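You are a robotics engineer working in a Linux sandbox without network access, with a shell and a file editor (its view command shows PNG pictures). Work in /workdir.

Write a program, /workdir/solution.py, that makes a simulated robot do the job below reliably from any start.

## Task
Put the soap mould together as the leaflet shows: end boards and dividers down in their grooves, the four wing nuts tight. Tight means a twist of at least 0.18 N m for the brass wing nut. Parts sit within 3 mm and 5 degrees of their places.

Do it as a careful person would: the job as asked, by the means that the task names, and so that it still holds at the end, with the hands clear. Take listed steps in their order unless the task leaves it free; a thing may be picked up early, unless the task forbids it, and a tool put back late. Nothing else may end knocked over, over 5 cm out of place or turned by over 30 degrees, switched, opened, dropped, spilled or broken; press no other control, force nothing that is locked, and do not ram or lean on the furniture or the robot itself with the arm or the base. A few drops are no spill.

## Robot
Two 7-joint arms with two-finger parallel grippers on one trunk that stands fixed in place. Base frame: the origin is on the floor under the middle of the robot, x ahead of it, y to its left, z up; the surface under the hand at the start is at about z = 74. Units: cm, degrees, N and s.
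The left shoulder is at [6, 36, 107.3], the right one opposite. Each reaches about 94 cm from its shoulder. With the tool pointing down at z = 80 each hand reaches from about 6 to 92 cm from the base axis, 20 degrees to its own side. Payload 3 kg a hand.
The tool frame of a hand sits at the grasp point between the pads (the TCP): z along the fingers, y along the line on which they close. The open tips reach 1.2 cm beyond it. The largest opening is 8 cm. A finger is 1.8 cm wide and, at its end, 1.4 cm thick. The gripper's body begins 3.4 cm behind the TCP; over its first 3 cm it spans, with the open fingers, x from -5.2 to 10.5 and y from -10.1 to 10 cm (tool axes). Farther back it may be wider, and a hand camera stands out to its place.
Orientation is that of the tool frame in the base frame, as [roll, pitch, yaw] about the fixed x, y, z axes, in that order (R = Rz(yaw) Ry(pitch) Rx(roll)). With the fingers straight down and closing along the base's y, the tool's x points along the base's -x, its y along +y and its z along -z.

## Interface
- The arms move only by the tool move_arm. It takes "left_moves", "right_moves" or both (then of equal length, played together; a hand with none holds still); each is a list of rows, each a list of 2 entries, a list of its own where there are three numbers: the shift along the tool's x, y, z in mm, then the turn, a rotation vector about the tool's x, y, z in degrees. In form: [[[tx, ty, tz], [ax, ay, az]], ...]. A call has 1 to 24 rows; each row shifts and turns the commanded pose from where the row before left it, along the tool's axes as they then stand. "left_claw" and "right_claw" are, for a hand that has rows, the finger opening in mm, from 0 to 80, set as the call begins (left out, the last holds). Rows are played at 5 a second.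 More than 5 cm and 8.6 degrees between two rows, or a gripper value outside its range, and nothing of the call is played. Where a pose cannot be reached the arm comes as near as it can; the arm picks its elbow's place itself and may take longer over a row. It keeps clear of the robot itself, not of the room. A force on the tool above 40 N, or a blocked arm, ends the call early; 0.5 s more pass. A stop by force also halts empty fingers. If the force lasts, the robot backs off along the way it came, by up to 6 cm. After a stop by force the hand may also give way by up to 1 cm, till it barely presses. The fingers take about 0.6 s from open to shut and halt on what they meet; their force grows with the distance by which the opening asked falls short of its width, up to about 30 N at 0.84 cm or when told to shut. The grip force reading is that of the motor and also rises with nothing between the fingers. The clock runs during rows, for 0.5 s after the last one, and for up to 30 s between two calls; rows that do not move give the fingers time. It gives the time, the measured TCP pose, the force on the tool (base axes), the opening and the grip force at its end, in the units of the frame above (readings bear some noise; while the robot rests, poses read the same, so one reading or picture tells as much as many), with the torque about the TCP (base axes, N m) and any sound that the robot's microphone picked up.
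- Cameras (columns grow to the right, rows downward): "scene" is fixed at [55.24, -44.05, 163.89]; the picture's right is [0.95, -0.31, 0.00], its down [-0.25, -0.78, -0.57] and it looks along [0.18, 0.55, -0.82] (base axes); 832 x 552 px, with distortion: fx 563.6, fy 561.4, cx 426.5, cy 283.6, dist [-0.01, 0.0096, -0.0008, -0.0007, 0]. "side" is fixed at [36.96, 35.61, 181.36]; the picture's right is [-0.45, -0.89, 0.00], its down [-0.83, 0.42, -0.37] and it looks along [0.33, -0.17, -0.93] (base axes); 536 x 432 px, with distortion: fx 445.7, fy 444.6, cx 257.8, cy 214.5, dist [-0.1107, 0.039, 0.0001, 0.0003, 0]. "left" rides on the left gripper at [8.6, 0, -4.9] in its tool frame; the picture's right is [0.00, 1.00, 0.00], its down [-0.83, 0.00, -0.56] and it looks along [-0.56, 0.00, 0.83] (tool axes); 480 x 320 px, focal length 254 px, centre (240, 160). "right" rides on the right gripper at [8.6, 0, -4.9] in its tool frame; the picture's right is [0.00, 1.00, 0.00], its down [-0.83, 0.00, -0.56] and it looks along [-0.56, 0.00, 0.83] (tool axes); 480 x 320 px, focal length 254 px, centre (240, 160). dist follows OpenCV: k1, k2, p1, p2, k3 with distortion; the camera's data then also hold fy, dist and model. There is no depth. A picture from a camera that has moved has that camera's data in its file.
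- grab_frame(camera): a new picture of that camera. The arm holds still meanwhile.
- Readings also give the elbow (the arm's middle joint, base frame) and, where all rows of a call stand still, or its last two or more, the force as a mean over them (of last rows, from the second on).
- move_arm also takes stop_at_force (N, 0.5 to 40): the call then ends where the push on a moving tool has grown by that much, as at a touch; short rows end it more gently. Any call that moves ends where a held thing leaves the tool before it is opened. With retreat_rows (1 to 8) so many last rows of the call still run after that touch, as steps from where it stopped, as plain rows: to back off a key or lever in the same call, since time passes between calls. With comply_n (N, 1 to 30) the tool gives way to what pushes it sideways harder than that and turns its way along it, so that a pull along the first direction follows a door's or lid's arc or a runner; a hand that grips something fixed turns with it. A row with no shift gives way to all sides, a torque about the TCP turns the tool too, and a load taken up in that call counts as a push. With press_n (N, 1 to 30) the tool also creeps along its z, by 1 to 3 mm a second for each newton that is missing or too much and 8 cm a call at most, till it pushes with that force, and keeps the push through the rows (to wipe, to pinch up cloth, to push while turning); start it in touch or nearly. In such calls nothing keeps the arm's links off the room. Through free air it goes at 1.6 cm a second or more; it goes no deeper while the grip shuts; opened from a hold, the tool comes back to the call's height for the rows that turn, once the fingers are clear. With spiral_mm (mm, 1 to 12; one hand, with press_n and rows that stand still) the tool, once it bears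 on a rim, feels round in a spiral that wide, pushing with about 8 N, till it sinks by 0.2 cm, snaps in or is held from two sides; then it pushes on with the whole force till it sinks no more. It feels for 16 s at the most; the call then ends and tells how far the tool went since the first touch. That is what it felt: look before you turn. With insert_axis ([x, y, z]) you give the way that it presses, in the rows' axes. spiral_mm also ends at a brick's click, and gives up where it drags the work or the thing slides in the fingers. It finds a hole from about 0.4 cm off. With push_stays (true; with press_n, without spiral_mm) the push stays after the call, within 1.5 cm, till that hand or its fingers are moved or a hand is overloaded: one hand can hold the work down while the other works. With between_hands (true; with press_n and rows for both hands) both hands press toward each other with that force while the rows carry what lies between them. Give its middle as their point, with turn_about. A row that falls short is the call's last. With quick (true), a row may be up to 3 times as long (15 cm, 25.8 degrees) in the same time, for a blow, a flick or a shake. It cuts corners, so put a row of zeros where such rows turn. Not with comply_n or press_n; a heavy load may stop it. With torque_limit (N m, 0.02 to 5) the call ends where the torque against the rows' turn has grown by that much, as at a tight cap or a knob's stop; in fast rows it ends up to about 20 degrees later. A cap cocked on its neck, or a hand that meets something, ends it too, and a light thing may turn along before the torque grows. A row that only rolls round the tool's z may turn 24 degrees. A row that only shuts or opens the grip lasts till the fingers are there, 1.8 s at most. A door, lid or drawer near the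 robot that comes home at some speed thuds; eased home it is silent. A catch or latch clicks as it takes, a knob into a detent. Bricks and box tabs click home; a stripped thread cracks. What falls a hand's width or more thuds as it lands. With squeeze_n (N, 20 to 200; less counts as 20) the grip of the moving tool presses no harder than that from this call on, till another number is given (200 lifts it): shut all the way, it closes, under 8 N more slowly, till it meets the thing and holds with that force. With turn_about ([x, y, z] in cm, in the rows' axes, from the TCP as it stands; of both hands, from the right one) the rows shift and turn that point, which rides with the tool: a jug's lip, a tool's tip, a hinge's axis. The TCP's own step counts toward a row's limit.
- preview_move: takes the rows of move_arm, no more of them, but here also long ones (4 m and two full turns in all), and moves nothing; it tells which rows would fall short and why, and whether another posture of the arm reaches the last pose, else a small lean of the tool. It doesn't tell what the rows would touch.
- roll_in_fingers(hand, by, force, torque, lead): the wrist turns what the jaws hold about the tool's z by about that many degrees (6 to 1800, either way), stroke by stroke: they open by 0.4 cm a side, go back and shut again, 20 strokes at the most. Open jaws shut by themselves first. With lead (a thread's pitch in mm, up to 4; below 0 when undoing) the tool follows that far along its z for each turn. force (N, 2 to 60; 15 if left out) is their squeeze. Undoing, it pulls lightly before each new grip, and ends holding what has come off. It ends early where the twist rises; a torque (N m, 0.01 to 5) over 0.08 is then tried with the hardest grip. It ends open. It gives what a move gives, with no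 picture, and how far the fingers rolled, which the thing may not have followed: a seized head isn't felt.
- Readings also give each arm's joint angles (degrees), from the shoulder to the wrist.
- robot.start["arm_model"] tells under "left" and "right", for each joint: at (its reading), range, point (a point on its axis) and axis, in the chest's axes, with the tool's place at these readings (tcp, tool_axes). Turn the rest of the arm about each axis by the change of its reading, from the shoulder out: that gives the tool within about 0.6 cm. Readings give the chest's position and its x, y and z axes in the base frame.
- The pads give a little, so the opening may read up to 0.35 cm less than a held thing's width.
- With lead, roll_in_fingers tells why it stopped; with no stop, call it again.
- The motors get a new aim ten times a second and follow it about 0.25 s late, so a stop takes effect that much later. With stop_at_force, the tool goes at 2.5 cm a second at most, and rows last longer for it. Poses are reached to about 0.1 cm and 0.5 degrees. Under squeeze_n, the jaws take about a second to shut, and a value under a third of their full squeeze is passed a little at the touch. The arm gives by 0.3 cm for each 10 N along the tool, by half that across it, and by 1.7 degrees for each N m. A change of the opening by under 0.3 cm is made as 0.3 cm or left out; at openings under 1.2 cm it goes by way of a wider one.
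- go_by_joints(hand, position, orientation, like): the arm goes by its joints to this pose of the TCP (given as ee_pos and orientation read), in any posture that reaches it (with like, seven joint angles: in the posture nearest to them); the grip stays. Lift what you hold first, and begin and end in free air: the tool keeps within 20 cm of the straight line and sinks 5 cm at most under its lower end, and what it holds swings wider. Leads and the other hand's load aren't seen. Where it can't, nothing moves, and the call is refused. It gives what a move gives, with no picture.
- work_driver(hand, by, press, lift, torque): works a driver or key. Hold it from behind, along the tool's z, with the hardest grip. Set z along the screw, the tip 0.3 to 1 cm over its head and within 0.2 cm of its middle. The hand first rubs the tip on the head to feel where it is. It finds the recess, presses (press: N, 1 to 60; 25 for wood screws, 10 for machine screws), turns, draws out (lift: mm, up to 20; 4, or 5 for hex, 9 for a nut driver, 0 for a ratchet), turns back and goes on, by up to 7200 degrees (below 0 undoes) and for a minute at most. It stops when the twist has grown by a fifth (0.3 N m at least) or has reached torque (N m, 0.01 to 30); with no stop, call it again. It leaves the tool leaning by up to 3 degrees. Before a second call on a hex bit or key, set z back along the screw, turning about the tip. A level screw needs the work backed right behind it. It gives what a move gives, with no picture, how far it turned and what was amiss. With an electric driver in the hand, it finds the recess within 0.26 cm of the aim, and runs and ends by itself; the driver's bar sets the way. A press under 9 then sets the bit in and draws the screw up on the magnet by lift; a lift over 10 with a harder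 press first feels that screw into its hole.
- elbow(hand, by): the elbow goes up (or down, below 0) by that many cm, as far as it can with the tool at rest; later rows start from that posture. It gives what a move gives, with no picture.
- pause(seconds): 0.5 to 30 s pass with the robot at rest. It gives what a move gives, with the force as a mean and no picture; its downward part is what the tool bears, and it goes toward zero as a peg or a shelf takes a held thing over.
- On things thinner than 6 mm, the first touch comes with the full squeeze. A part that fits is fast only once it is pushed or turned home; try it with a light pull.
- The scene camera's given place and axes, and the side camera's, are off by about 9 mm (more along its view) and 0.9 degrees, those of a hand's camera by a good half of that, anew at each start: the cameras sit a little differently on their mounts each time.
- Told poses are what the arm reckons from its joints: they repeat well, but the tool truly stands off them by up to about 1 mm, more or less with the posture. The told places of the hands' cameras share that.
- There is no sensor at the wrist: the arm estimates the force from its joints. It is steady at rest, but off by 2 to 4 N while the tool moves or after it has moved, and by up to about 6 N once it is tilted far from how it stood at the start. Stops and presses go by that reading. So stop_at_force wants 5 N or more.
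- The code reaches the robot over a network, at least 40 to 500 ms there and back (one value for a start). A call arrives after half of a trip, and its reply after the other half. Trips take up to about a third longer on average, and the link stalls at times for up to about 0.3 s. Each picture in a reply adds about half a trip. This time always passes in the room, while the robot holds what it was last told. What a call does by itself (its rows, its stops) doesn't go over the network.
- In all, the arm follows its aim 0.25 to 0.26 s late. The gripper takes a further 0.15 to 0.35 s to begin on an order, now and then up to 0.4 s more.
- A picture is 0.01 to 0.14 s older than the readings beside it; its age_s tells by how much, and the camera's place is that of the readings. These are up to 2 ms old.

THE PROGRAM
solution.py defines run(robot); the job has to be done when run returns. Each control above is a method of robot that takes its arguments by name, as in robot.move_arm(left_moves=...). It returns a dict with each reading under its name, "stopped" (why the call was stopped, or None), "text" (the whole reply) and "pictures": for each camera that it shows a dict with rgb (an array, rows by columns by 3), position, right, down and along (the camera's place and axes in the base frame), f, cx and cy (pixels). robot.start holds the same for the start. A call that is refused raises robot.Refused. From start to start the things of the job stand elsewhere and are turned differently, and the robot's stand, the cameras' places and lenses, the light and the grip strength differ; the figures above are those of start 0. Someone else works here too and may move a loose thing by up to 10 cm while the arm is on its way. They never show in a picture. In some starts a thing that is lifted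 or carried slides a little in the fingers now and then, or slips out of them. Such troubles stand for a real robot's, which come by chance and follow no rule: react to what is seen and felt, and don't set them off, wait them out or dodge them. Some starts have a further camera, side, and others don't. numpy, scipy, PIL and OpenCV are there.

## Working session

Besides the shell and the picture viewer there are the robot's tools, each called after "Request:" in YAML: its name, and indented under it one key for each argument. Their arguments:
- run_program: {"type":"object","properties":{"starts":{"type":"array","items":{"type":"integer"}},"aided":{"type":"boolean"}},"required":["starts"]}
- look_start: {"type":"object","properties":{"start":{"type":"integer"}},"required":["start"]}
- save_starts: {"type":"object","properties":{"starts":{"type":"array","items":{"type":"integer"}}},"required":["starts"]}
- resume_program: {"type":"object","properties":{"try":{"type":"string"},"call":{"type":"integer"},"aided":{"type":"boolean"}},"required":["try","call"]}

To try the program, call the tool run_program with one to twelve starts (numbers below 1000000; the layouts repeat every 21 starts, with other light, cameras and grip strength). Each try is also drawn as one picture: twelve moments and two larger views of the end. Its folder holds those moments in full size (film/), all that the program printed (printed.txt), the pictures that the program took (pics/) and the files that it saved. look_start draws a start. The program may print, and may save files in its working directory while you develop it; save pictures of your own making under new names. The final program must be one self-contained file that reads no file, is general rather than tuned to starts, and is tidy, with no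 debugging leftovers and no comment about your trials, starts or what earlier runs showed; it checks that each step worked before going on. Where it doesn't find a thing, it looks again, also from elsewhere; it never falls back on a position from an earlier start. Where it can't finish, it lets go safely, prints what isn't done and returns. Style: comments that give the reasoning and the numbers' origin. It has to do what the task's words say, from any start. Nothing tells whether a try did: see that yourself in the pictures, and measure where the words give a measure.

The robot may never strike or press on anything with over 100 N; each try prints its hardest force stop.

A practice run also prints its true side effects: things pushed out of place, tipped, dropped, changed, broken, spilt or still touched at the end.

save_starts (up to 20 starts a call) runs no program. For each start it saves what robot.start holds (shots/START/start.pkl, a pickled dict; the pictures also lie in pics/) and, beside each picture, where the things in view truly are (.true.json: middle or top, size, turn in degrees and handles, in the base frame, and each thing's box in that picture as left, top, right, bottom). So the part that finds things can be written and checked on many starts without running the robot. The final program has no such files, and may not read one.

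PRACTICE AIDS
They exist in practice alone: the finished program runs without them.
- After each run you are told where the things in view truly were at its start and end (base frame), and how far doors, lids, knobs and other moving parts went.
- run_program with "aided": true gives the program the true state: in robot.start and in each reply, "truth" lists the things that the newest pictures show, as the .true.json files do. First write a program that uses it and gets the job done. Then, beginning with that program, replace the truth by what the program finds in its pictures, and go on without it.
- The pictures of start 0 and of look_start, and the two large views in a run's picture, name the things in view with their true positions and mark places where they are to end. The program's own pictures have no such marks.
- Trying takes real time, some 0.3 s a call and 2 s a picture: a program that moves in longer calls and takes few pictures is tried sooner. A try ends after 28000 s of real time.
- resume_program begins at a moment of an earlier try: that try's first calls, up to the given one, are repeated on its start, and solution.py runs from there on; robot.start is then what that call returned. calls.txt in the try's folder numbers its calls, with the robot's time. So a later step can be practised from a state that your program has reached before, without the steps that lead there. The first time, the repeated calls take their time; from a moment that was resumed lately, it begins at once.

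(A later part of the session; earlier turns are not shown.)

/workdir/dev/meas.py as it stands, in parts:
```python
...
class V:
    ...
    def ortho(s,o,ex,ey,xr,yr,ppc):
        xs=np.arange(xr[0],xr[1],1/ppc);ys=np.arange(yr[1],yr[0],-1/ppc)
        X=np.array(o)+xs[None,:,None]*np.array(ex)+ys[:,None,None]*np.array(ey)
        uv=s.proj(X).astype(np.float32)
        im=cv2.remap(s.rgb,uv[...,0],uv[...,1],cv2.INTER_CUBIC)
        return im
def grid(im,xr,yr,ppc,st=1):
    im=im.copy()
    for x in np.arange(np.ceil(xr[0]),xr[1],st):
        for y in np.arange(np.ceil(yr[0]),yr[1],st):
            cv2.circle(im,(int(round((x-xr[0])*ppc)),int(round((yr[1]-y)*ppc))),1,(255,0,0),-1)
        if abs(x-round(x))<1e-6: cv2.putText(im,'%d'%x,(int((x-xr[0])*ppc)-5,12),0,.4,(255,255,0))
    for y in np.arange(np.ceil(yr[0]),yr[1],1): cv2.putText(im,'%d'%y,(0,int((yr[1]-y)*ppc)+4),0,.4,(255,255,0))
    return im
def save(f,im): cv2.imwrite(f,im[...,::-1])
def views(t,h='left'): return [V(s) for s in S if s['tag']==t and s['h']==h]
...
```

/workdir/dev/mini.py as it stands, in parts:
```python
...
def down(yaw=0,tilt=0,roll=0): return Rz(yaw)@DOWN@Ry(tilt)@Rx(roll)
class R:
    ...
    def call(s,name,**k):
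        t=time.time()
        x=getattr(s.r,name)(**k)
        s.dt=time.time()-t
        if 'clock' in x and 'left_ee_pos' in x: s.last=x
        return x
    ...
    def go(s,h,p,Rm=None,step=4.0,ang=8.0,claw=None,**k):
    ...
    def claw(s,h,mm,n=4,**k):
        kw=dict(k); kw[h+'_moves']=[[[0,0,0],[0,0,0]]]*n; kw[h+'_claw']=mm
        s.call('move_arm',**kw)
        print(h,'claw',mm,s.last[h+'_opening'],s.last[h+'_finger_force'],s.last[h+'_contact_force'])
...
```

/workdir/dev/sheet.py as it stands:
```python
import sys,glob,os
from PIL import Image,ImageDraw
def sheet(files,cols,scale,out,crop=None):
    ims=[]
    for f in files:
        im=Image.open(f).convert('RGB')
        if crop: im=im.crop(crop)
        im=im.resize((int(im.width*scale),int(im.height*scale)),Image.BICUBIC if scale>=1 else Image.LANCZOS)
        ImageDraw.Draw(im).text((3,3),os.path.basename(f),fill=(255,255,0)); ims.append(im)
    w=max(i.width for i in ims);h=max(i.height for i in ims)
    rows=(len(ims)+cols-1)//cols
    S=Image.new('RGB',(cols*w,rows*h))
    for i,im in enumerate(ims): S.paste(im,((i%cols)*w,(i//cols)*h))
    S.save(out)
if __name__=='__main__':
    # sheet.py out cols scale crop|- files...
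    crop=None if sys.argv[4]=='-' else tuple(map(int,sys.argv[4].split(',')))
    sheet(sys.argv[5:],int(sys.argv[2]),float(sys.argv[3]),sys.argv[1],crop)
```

View /tmp/a.png

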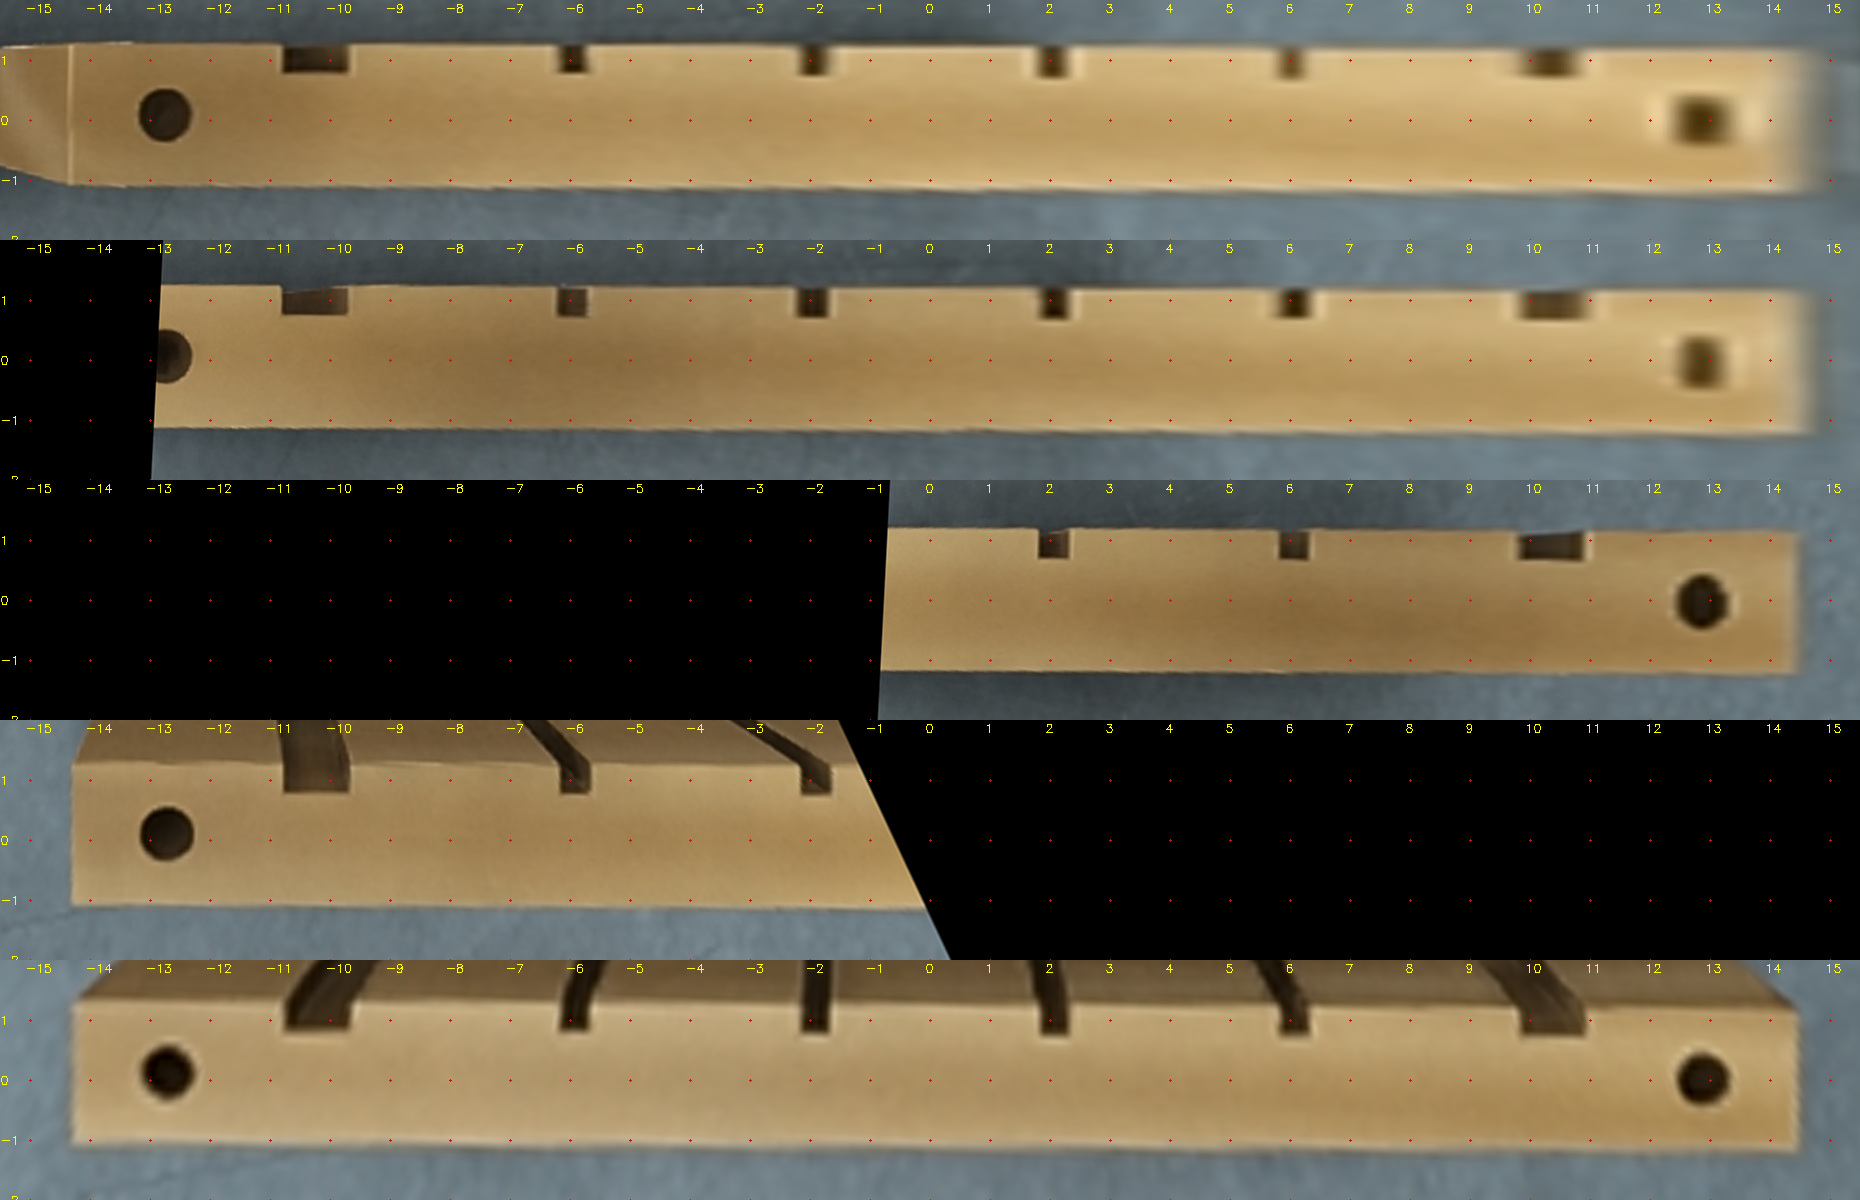

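```bash
cd /workdir; cat > /tmp/m2.py <<'E'
import sys; sys.path.insert(0,'dev')
from meas import *
a=np.radians(-40);ex=np.array([np.cos(a),np.sin(a),0]);ey=np.array([-np.sin(a),np.cos(a),0]);ez=np.array([0,0,1.])
o=np.array([69.6,13.1,0])
vs=views('stud');vb=views('base')
row=[]
for v in vs:
    row.append(grid(v.ortho(o+[0,0,81.7],ex,ey,(-15.5,-10.5),(-7,7),45),(-15.5,-10.5),(-7,7),45))
for v in vs[:3]+vb[:1]:
    row.append(grid(v.ortho(o+[0,0,75.2],ex,ey,(-15.5,-10.5),(-7,7),45),(-15.5,-10.5),(-7,7),45))
top=np.hstack(row)
# stud elevation
row=[]
for v in vs:
  for sy in (4.7,-4.7):
    c=o-12.8*ex+sy*ey; d=c-v.P; d[2]=0; d/=np.linalg.norm(d); e=np.array([d[1],-d[0],0])
    row.append(grid(v.ortho(c,e,ez,(-1.25,1.25),(75,82.5),90),(-1.25,1.25),(75,82.5),90,0.5))
bot=np.hstack(row)
w=min(top.shape[1],bot.shape[1])
save('/tmp/a.png',np.vstack([top[:,:w],bot[:,:w]]))
E
python3 /tmp/m2.py
```

```text
(no output)
```

View /tmp/a.png

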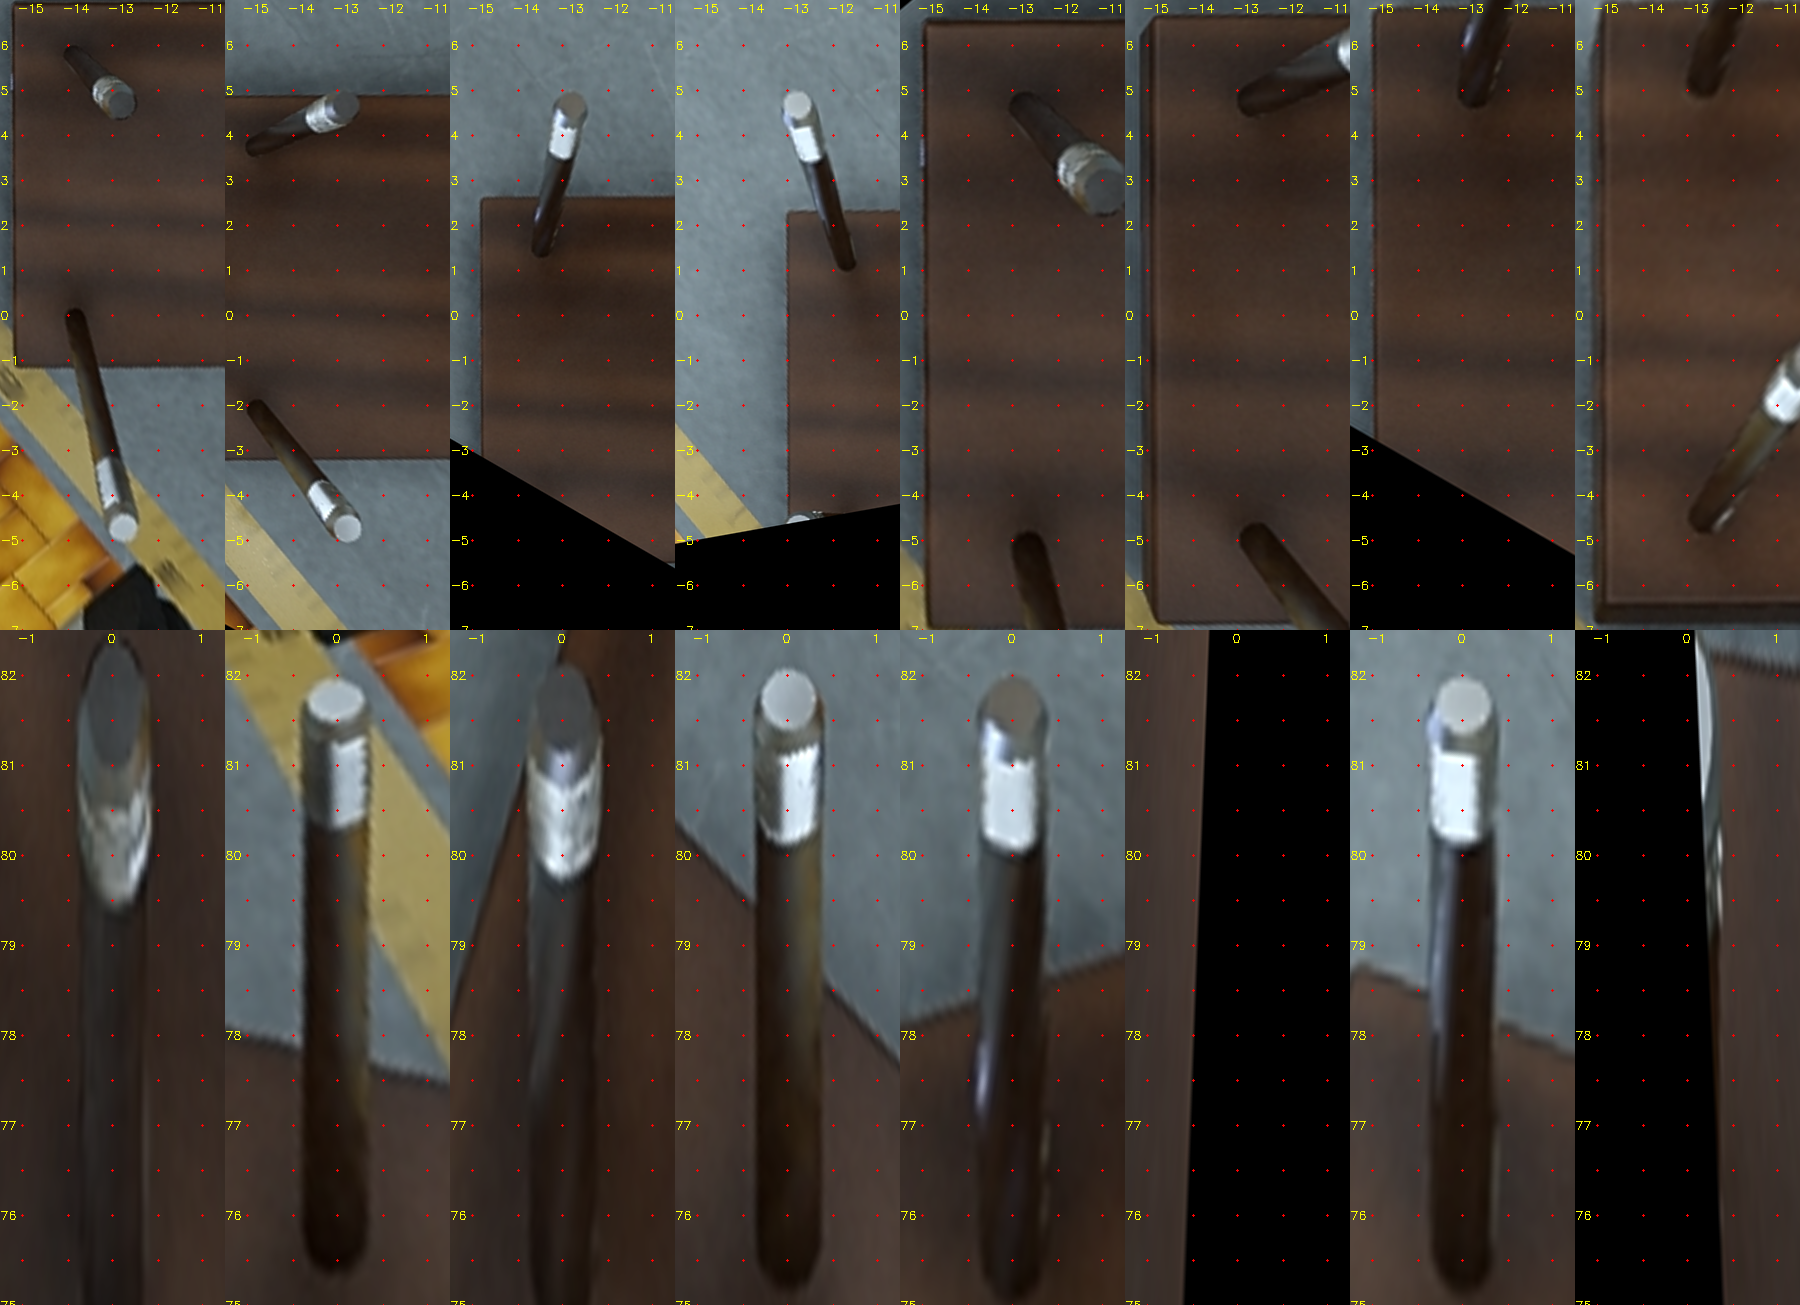

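```bash
cd /workdir; cat > /tmp/m3.py <<'E'
import sys; sys.path.insert(0,'dev')
from meas import *
a=np.radians(-100);ex=np.array([np.cos(a),np.sin(a),0]);ey=np.array([-np.sin(a),np.cos(a),0]);ez=np.array([0,0,1.])
t=np.radians(114); az=-ey*np.sin(t)+ez*np.cos(t)
print(ex,az)
o=np.array([76.8,34.1,74.6])
top=np.hstack([grid(v.ortho(o,ex,az,(-2.2,2.2),(-1.7,1.7),70),(-2.2,2.2),(-1.7,1.7),70,.5) for v in views('nut')])
az=ey*np.sin(t)+ez*np.cos(t)
top2=np.hstack([cv2.resize(v.rgb[115:195,190:293],(308,238),interpolation=cv2.INTER_CUBIC) for v in views('nut')])
a=np.radians(-63);ex=np.array([np.cos(a),np.sin(a),0]);ey=np.array([-np.sin(a),np.cos(a),0])
o=np.array([72.7,-18.5,0])
vs=views('board','right')
mid=np.hstack([grid(v.ortho(o-6.2*ex,ey,ez,(-4.6,4.6),(74,82.5),50),(-4.6,4.6),(74,82.5),50,.5) for v in vs])
bot=np.hstack([grid(v.ortho(o+[0,0,z],ex,ey,(-13,-3.8),(-5,5),50),(-13,-3.8),(-5,5),50,.5) for v,z in ((vs[1],76.4),(vs[1],80),(vs[2],80),(vs[1],81.8))])
w=min(top.shape[1],bot.shape[1],mid.shape[1],top2.shape[1])
save('/tmp/a.png',np.vstack([top[:,:w],top2[:,:w],mid[:,:w],bot[:,:w]]))
E
python3 /tmp/m3.py
```

```text
[-0.174 -0.985  0.   ] [-0.9    0.159 -0.407]
```

View /tmp/a.png

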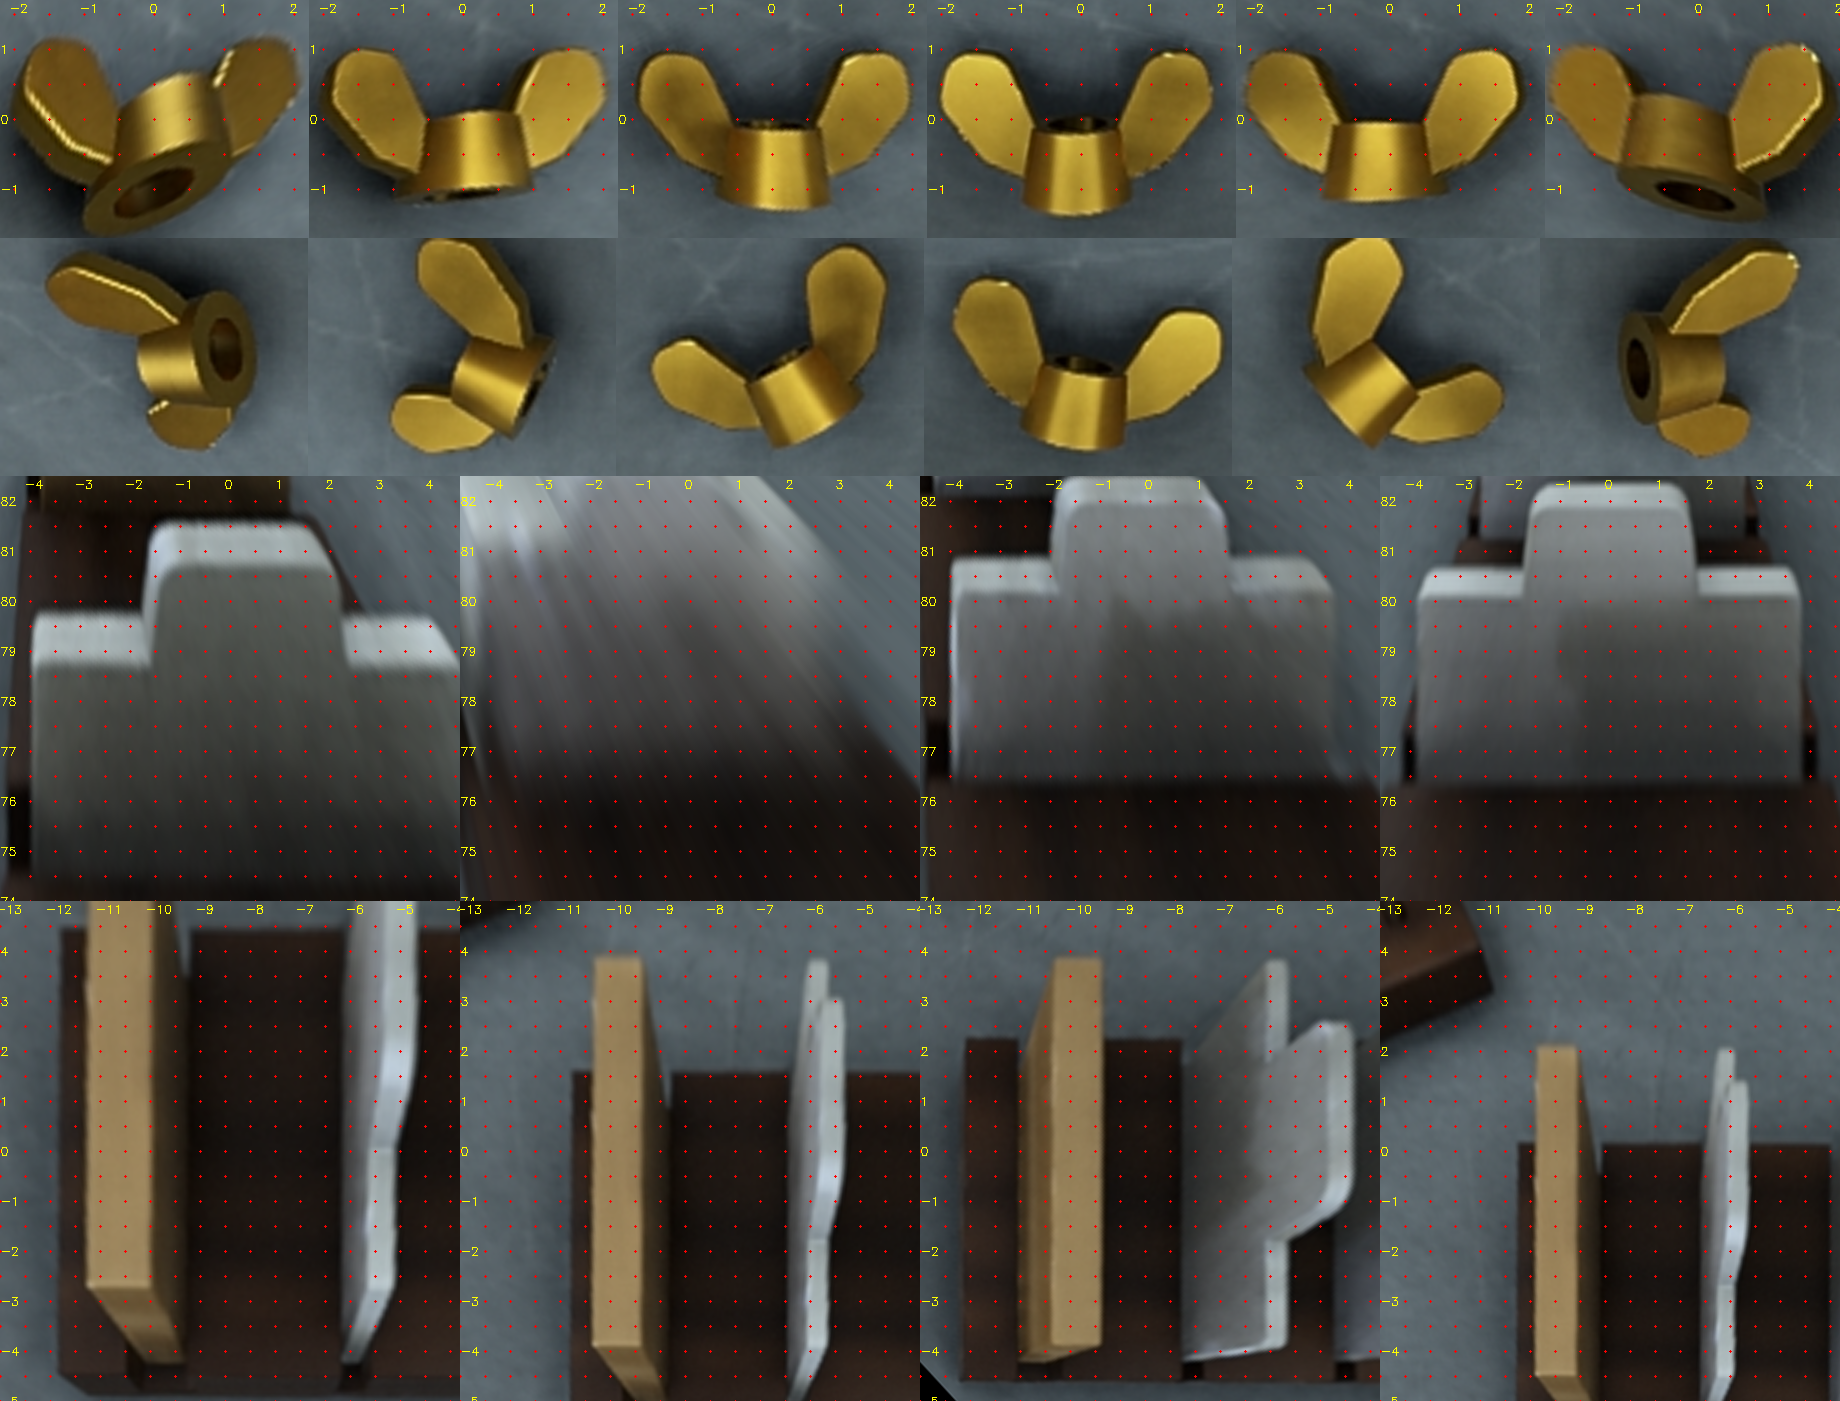

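```bash
cd /workdir; cat >> dev/mini.py <<'E'
    def snap(s,h): return s.call('grab_frame',camera=h)
    def truth(s,name,cam='scene'):
        t=s.call('grab_frame',camera=cam)['truth']
        return [(x['centre'],x['yaw'],x['tilt']) for x in t if name in x['name']]
    def state(s,h,tag=''):
        l=s.last; print(tag,h,l[h+'_ee_pos'],l[h+'_orientation'],'F',l[h+'_contact_force'],'T',l[h+'_wrist_torque'],'open',l[h+'_opening'],l[h+'_finger_force'],'stop',l['stopped'])
E
cat > dev/e3.py <<'E'
def run(robot):
    r=R(robot)
    r.go('right',[45,-40,104],down(0))
    r.go('left',[59.8,21.3,90],down(-40),claw=45)
    r.go('left',[59.8,21.3,81.2],step=2); r.state('left')
    r.claw('left',80,6); r.snap('left'); r.state('left')
    print(r.truth('base','side'))
    r.go('left',[62,20,81.2],down(-65),step=1,ang=2); r.state('left'); print(r.truth('base','side'))
    r.go('left',[65,20,81.2],down(-90),step=1,ang=2); r.state('left'); print(r.truth('base','side'))
    r.snap('left')
    r.claw('left',45,4)
    r.go('left',[65,20,92])
    # nut
    r.go('left',[76.8,34.1,85],down(-10),claw=60)
    c=np.array([76.8,34.1,0])+0.4*np.array([-.985,.174,0])
    r.go('left',c+[0,0,75.4],step=2); r.state('left'); r.snap('left')
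    r.claw('left',0,6); r.snap('left')
    r.go('left',c+[0,0,85],step=2); r.state('left'); r.snap('left')
    print(r.truth('nut','left'))
    r.go('left',[60,20,105],down(-90))
    r.go('right',[60,-5,100],down(90,-34))
    r.snap('right')
    r.go('left',[60,12,107],down(0)); r.snap('right')
    r.go('left',[60,16,107],down(-90)); r.snap('right')
E
cat dev/mini.py dev/e3.py > solution.py
```

```text
(no output)
```

Request:
run_program:
  starts: [0]
  aided: true

```text
start 0: the program ran to its end; ended at 46 s after 28 calls; force stops 0; side effects: mould nut is still touched; picture: runs/006_start0/film.png
truly, at the start (base frame, cm): mould base middle [69.6, 13.1, 77.8], turned -40.0 degrees; mould side middle [75.0, 48.7, 76.6], turned 3.0 degrees; mould side middle [71.6, 65.2, 76.6], turned -174.0 degrees; end board middle [68.3, -9.6, 77.4], turned -63.0 degrees; mould divider middle [70.0, -13.2, 78.3], turned -63.0 degrees; mould divider middle [71.8, -16.8, 78.3], turned -63.0 degrees; mould divider middle [73.6, -20.3, 78.3], turned -63.0 degrees; mould divider middle [75.4, -23.9, 78.3], turned -63.0 degrees; end board middle [77.2, -27.5, 77.4], turned -63.0 degrees; brass wing nut middle [83.1, 39.7, 74.6], turned -178.0 degrees; brass wing nut middle [67.0, 55.1, 74.6], turned 113.0 degrees; brass wing nut middle [76.8, 34.1, 74.6], turned -100.0 degrees; brass wing nut middle [91.5, 13.3, 74.6], turned 28.0 degrees; slotted block middle [72.7, -18.5, 75.2], turned -63.0 degrees
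truly, at the end (base frame, cm): mould base middle [67.3, 8.9, 77.8], turned -68.0 degrees; mould side middle [75.0, 48.7, 76.6], turned 3.0 degrees; mould side middle [71.6, 65.2, 76.6], turned -174.0 degrees; end board middle [63.8, -12.6, 77.4], turned -49.0 degrees; mould divider middle [66.3, -15.7, 78.3], turned -49.0 degrees; mould divider middle [68.8, -18.8, 78.3], turned -49.0 degrees; mould divider middle [71.4, -21.8, 78.3], turned -49.0 degrees; mould divider middle [74.1, -24.8, 78.3], turned -48.0 degrees; end board middle [76.7, -27.8, 77.4], turned -48.0 degrees; brass wing nut middle [83.1, 39.7, 74.6], turned -178.0 degrees; brass wing nut middle [67.0, 55.1, 74.6], turned 113.0 degrees; brass wing nut middle [60.0, 15.7, 106.1], turned 180.0 degrees; brass wing nut middle [91.5, 13.3, 74.6], turned 28.0 degrees; slotted block middle [70.1, -20.3, 75.2], turned -48.0 degrees
 left [59.79, 21.38, 81.19] [180.0, -0.1, 140.0] F [-1.2, -0.4, -0.8] T [0.02, -0.1, 0.26] open 4.51 0.1 stop None
left claw 80 6.78 0.0 [-3.9, 1.9, -1.3]
 left [59.77, 21.36, 81.19] [-180.0, -0.1, 140.2] F [-3.9, 1.9, -1.3] T [0.37, -0.23, 0.34] open 6.78 0.0 stop None
[([69.5, 13.0, 77.9], -40.0, 0)]
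 left [62.08, 20.01, 81.18] [180.0, 0.0, 115.8] F [-2.0, 4.4, 0.9] T [-0.44, 0.13, 0.63] open 6.78 0.0 stop None
[([68.4, 9.0, 77.9], -61.0, 0)]
 left [64.92, 19.85, 81.15] [-179.9, 0.2, 88.8] F [-1.4, -0.2, -2.0] T [-0.02, -0.1, 0.06] open 7.99 0.1 stop None
[([67.3, 8.9, 77.8], -68.0, 0)]
left claw 45 4.51 0.1 [-1.3, 0.0, -2.3]
 left [76.45, 34.21, 75.4] [179.7, 0.1, 169.9] F [-1.7, 0.0, 1.1] T [-0.05, -0.1, 0.08] open 5.99 0.0 stop None
left claw 0 3.73 29.9 [-1.5, -0.6, 0.9]
 left [76.48, 34.22, 84.95] [179.7, 0.0, 170.0] F [-1.3, -1.0, -2.6] T [0.12, -0.16, 0.09] open 3.73 30.3 stop None
[([83.1, 39.7, 74.6], -178.0, 114), ([67.0, 55.1, 74.6], 113.0, 114), ([76.9, 34.1, 84.2], -101.0, 114), ([91.5, 13.3, 74.6], 28.0, 114)]
```

View /workdir/runs/006_start0/film.png

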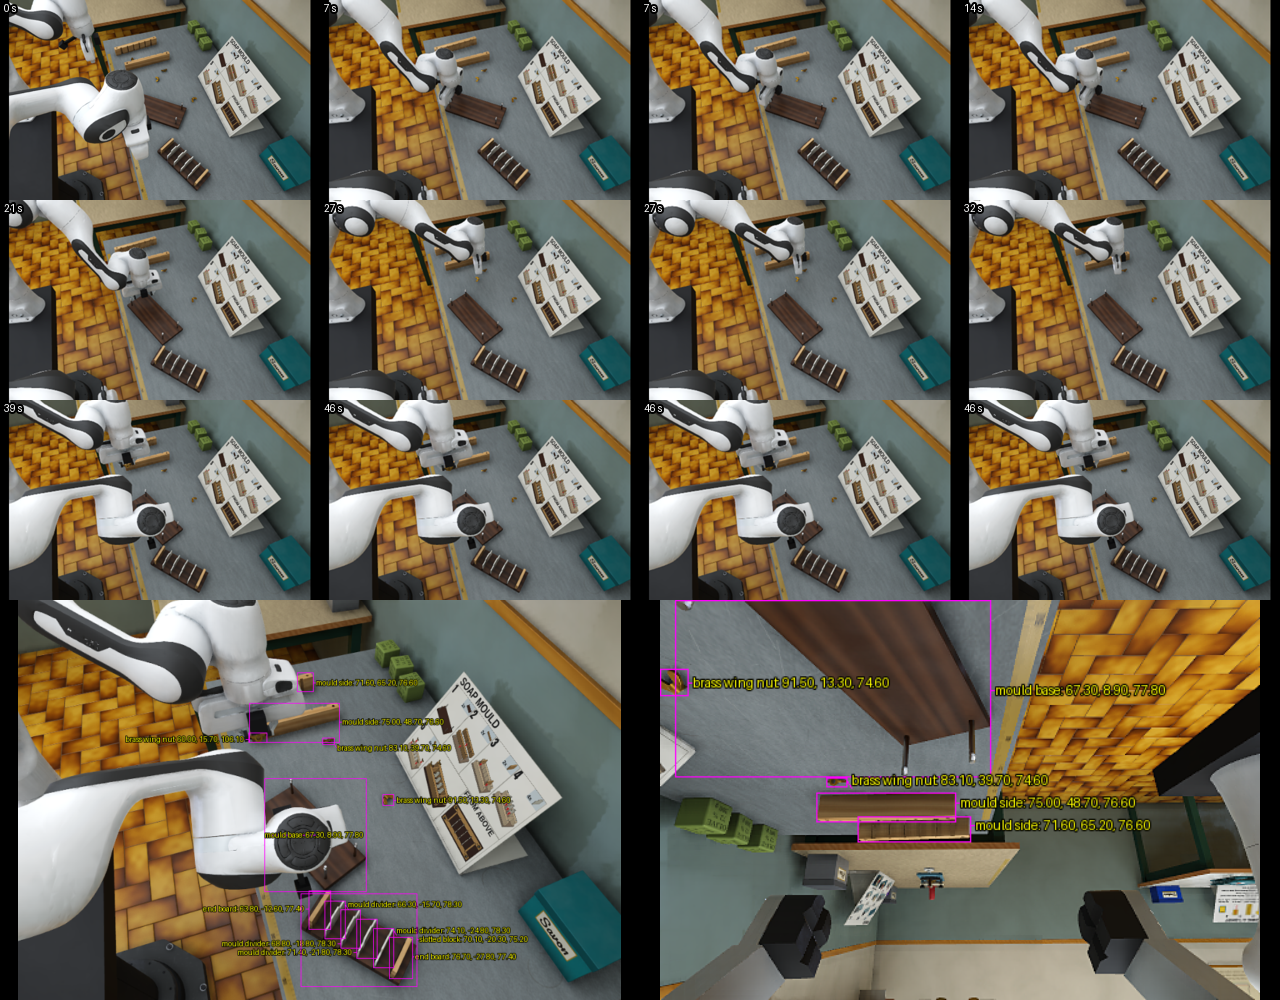

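```bash
cd /workdir; ls runs/006_start0/pics/*.png | grep -v 000_ | xargs -n1 basename | xargs; python3 dev/sheet.py /tmp/a.png 4 1 - $(ls runs/006_start0/pics/*.png | grep -v 000_ | grep -v side)
```

```text
007_left.png 008_side.png 010_side.png 013_side.png 014_left.png 020_left.png 022_left.png 025_left.png 026_left.png 030_right.png 032_right.png 035_right.png
```

View /tmp/a.png

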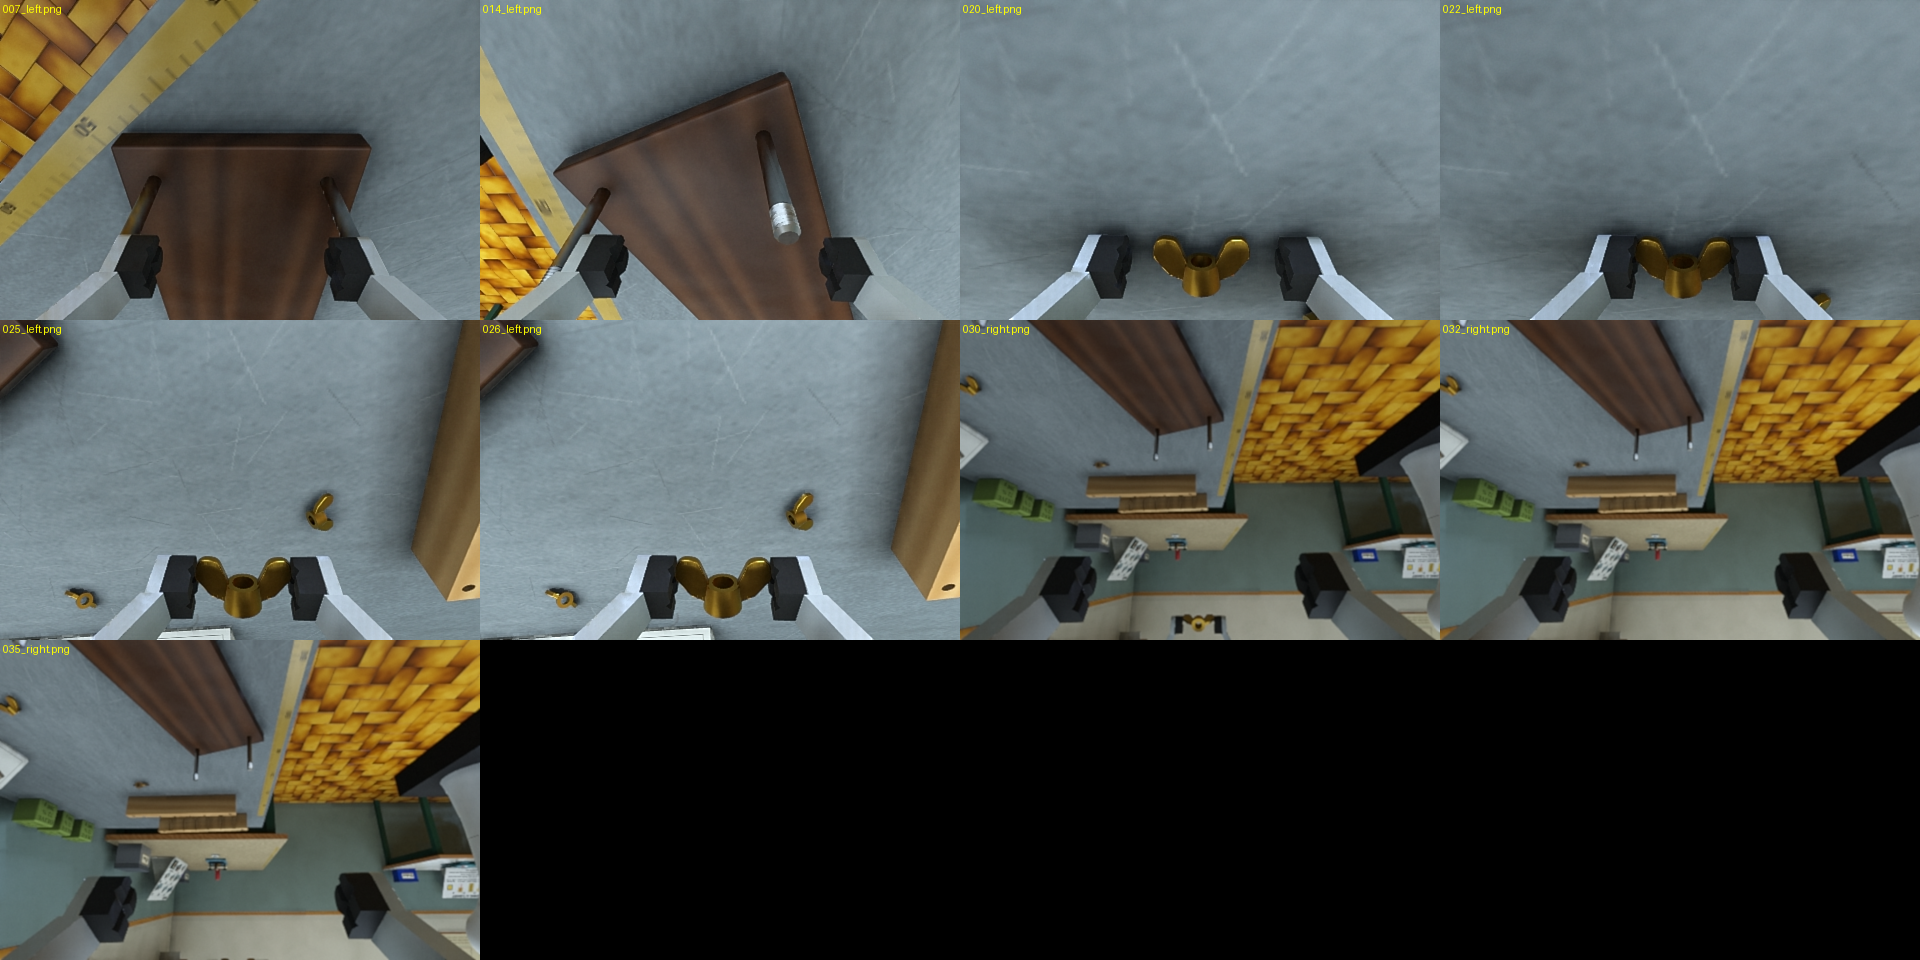

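```bash
cd /workdir; cat > dev/e4.py <<'E'
import pickle
def run(robot):
    r=R(robot); shots=[]
    def snap(h,tag):
        r.call('pause',seconds=0.6)
        p=r.call('grab_frame',camera=h)['pictures'][h]
        shots.append(dict(tag=tag,h=h,pic=p,last={k:v for k,v in r.last.items() if k!='pictures'}))
    r.go('right',[60,-12,113],down(90,-50)); print(r.last['text'])
    r.go('left',[60,12,100],down(0),claw=38); snap('right','a')
    r.go('left',[60,14,100],down(-90)); snap('right','a')
    r.go('left',[60,14,100],down(90)); snap('right','a')
    r.go('left',[60,14,100],down(90),claw=80); snap('right','a')
    r.go('right',[45,-40,104],down(0))
    r.go('left',[59.8,21.3,90],down(-40),claw=45)
    r.go('left',[59.8,21.3,79.5],step=2); r.state('left')
    r.claw('left',80,6); r.snap('left'); r.state('left')
    print(r.truth('base','side'))
    r.go('left',[60,21.3,79.5],down(-5),step=1,ang=2); r.state('left'); print(r.truth('base','side'))
    r.go('left',[63,12,79.5],down(-5),step=1,ang=2); r.state('left'); print(r.truth('base','side'))
    r.claw('left',45,4)
    r.go('left',[63,12,92])
    pickle.dump(shots,open('shots.pkl','wb'))
E
cat dev/mini.py dev/e4.py > solution.py
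```

```text
(no output)
```

Request:
run_program:
  starts: [0]
  aided: true

```text
start 0: the program ran to its end; ended at 34 s after 27 calls; force stops 0; side effects: none; picture: runs/007_start0/film.png
truly, at the start (base frame, cm): mould base middle [69.6, 13.1, 77.8], turned -40.0 degrees; mould side middle [75.0, 48.7, 76.6], turned 3.0 degrees; mould side middle [71.6, 65.2, 76.6], turned -174.0 degrees; end board middle [68.3, -9.6, 77.4], turned -63.0 degrees; mould divider middle [70.0, -13.2, 78.3], turned -63.0 degrees; mould divider middle [71.8, -16.8, 78.3], turned -63.0 degrees; mould divider middle [73.6, -20.3, 78.3], turned -63.0 degrees; mould divider middle [75.4, -23.9, 78.3], turned -63.0 degrees; end board middle [77.2, -27.5, 77.4], turned -63.0 degrees; brass wing nut middle [83.1, 39.7, 74.6], turned -178.0 degrees; brass wing nut middle [67.0, 55.1, 74.6], turned 113.0 degrees; brass wing nut middle [76.8, 34.1, 74.6], turned -100.0 degrees; brass wing nut middle [91.5, 13.3, 74.6], turned 28.0 degrees; slotted block middle [72.7, -18.5, 75.2], turned -63.0 degrees
truly, at the end (base frame, cm): mould base middle [69.6, 13.1, 77.8], turned -40.0 degrees; mould side middle [75.0, 48.7, 76.6], turned 3.0 degrees; mould side middle [71.6, 65.2, 76.6], turned -174.0 degrees; end board middle [68.3, -9.6, 77.4], turned -63.0 degrees; mould divider middle [70.0, -13.2, 78.3], turned -63.0 degrees; mould divider middle [71.8, -16.8, 78.3], turned -63.0 degrees; mould divider middle [73.6, -20.3, 78.3], turned -63.0 degrees; mould divider middle [75.4, -23.9, 78.3], turned -63.0 degrees; end board middle [77.2, -27.5, 77.4], turned -63.0 degrees; brass wing nut middle [83.1, 39.7, 74.6], turned -178.0 degrees; brass wing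 nut middle [67.0, 55.1, 74.6], turned 113.0 degrees; brass wing nut middle [76.8, 34.1, 74.6], turned -100.0 degrees; brass wing nut middle [91.5, 13.3, 74.6], turned 28.0 degrees; slotted block middle [72.7, -18.5, 75.2], turned -63.0 degrees
clock: 3.3
left_ee_pos: [46.4, 30.95, 105.49]
left_orientation: [-180.0, 0.0, -180.0]
left_contact_force: [-0.1, -0.8, -1.9]
left_wrist_torque: [0.07, 0.0, 0.05]
left_opening: 7.99
left_finger_force: 0.0
left_joint angles: [3.4, -23.6, 3.6, 145.5, 1.7, 58.0, 5.8]
left_elbow: [0.92, 35.81, 139.61]
right_ee_pos: [60.09, -11.96, 112.97]
right_orientation: [-179.7, 50.3, -89.7]
right_contact_force: [2.7, -1.2, -1.0]
right_wrist_torque: [0.24, 0.23, 0.17]
right_opening: 7.99
right_finger_force: 0.0
right_joint angles: [18.9, 1.0, -7.0, 116.9, 57.1, 63.9, -106.0]
right_elbow: [14.6, -34.1, 138.79]
right joints allow a turn about the tool's z of: [220.0, -100.0]
chest position: [0.01, 0.01, 107.29]
chest axes: [[1.0, 0.0, -0.0002], [0.0, 1.0, 0.0], [0.0002, 0.0, 1.0]]
left go [59.8 21.3 90. ] err [ 0.17 -7.07  9.67] [  -0.3   -0.3 -125. ] F [-0.8, -0.5, -1.4] open 4.48 stop None t 24.4 dt 1.1 []
left go [59.8 21.3 79.5] err [ 0.04 -5.97 16.86] [ 0.1 -0.  -0.4] F [-1.3, 0.7, -0.2] open 4.48 stop None t 25.3 dt 0.6 []
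 left [59.84, 15.33, 96.36] [-179.8, 0.3, -94.6] F [-1.3, 0.7, -0.2] T [-0.04, -0.08, 0.32] open 4.48 0.0 stop None
left claw 80 7.97 0.2 [-1.2, 1.1, -0.1]
 left [59.84, 15.33, 96.33] [-179.9, 0.4, -94.5] F [-1.2, 1.1, -0.1] T [-0.09, -0.11, 0.26] open 7.97 0.2 stop None
[([69.6, 13.1, 77.8], -40.0, 0)]
left go [60.  21.3 79.5] err [-0.39 -6.05 16.62] [ -0.2  -0.4 -90.5] F [-0.4, 1.2, -1.1] open 7.97 stop None t 29.3 dt 0.7 []
 left [59.61, 15.25, 96.12] [-179.9, 0.4, -94.5] F [-0.4, 1.2, -1.1] T [-0.02, 0.04, 0.21] open 7.97 0.2 stop None
[([69.6, 13.1, 77.8], -40.0, 0)]
left go [63.  12.  79.5] err [-3.54  3.13 16.46] [ -0.2  -0.4 -90. ] F [-0.8, 0.8, -0.6] open 7.97 stop None t 30.9 dt 0.5 []
 left [59.46, 15.13, 95.96] [-179.9, 0.4, -95.0] F [-0.8, 0.8, -0.6] T [0.08, 0.01, 0.16] open 7.97 0.1 stop None
[([69.6, 13.1, 77.8], -40.0, 0)]
left claw 45 4.48 0.1 [-0.8, 0.8, -0.6]
left go [63 12 92] err [-2.52  2.04  2.7 ] [ 0.1 -0.  -0.5] F [-1.2, 0.1, -1.1] open 4.48 stop None t 33.6 dt 0.4 []
```

```bash
cd /workdir; cat > /tmp/m4.py <<'E'
import sys; sys.path.insert(0,'dev')
from meas import *
S4=pickle.load(open('runs/007_start0/shots.pkl','rb'))
ims=[]
for k,s in enumerate(S4[:3]):
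    l=s['last'];print(l['left_ee_pos'],l['left_orientation'],l['left_joint angles'])
    p=np.array(l['left_ee_pos']);R=Rot.from_euler('xyz',l['left_orientation'],degrees=True).as_matrix()
    v=V(s); e=R[:,0] if k==0 else R[:,1]
    ims.append(grid(v.ortho(p,e,-R[:,2],(-13,13),(-2,24),25),(-13,13),(-2,24),25))
save('/tmp/a.png',np.hstack(ims))
E
python3 /tmp/m4.py
```

```text
[59.97, 12.0, 100.07] [-179.9, 0.2, 180.0] [10.9, 11.6, 13.7, 114.7, -3.4, 53.8, 26.3]
[59.99, 13.97, 99.91] [-179.8, 0.2, 89.9] [2.4, 11.1, 20.6, 116.2, -4.5, 53.7, -64.8]
[60.07, 14.0, 99.9] [179.8, 0.1, -89.8] [-49.0, 63.6, 92.7, 111.0, -64.2, 83.2, -208.8]
```

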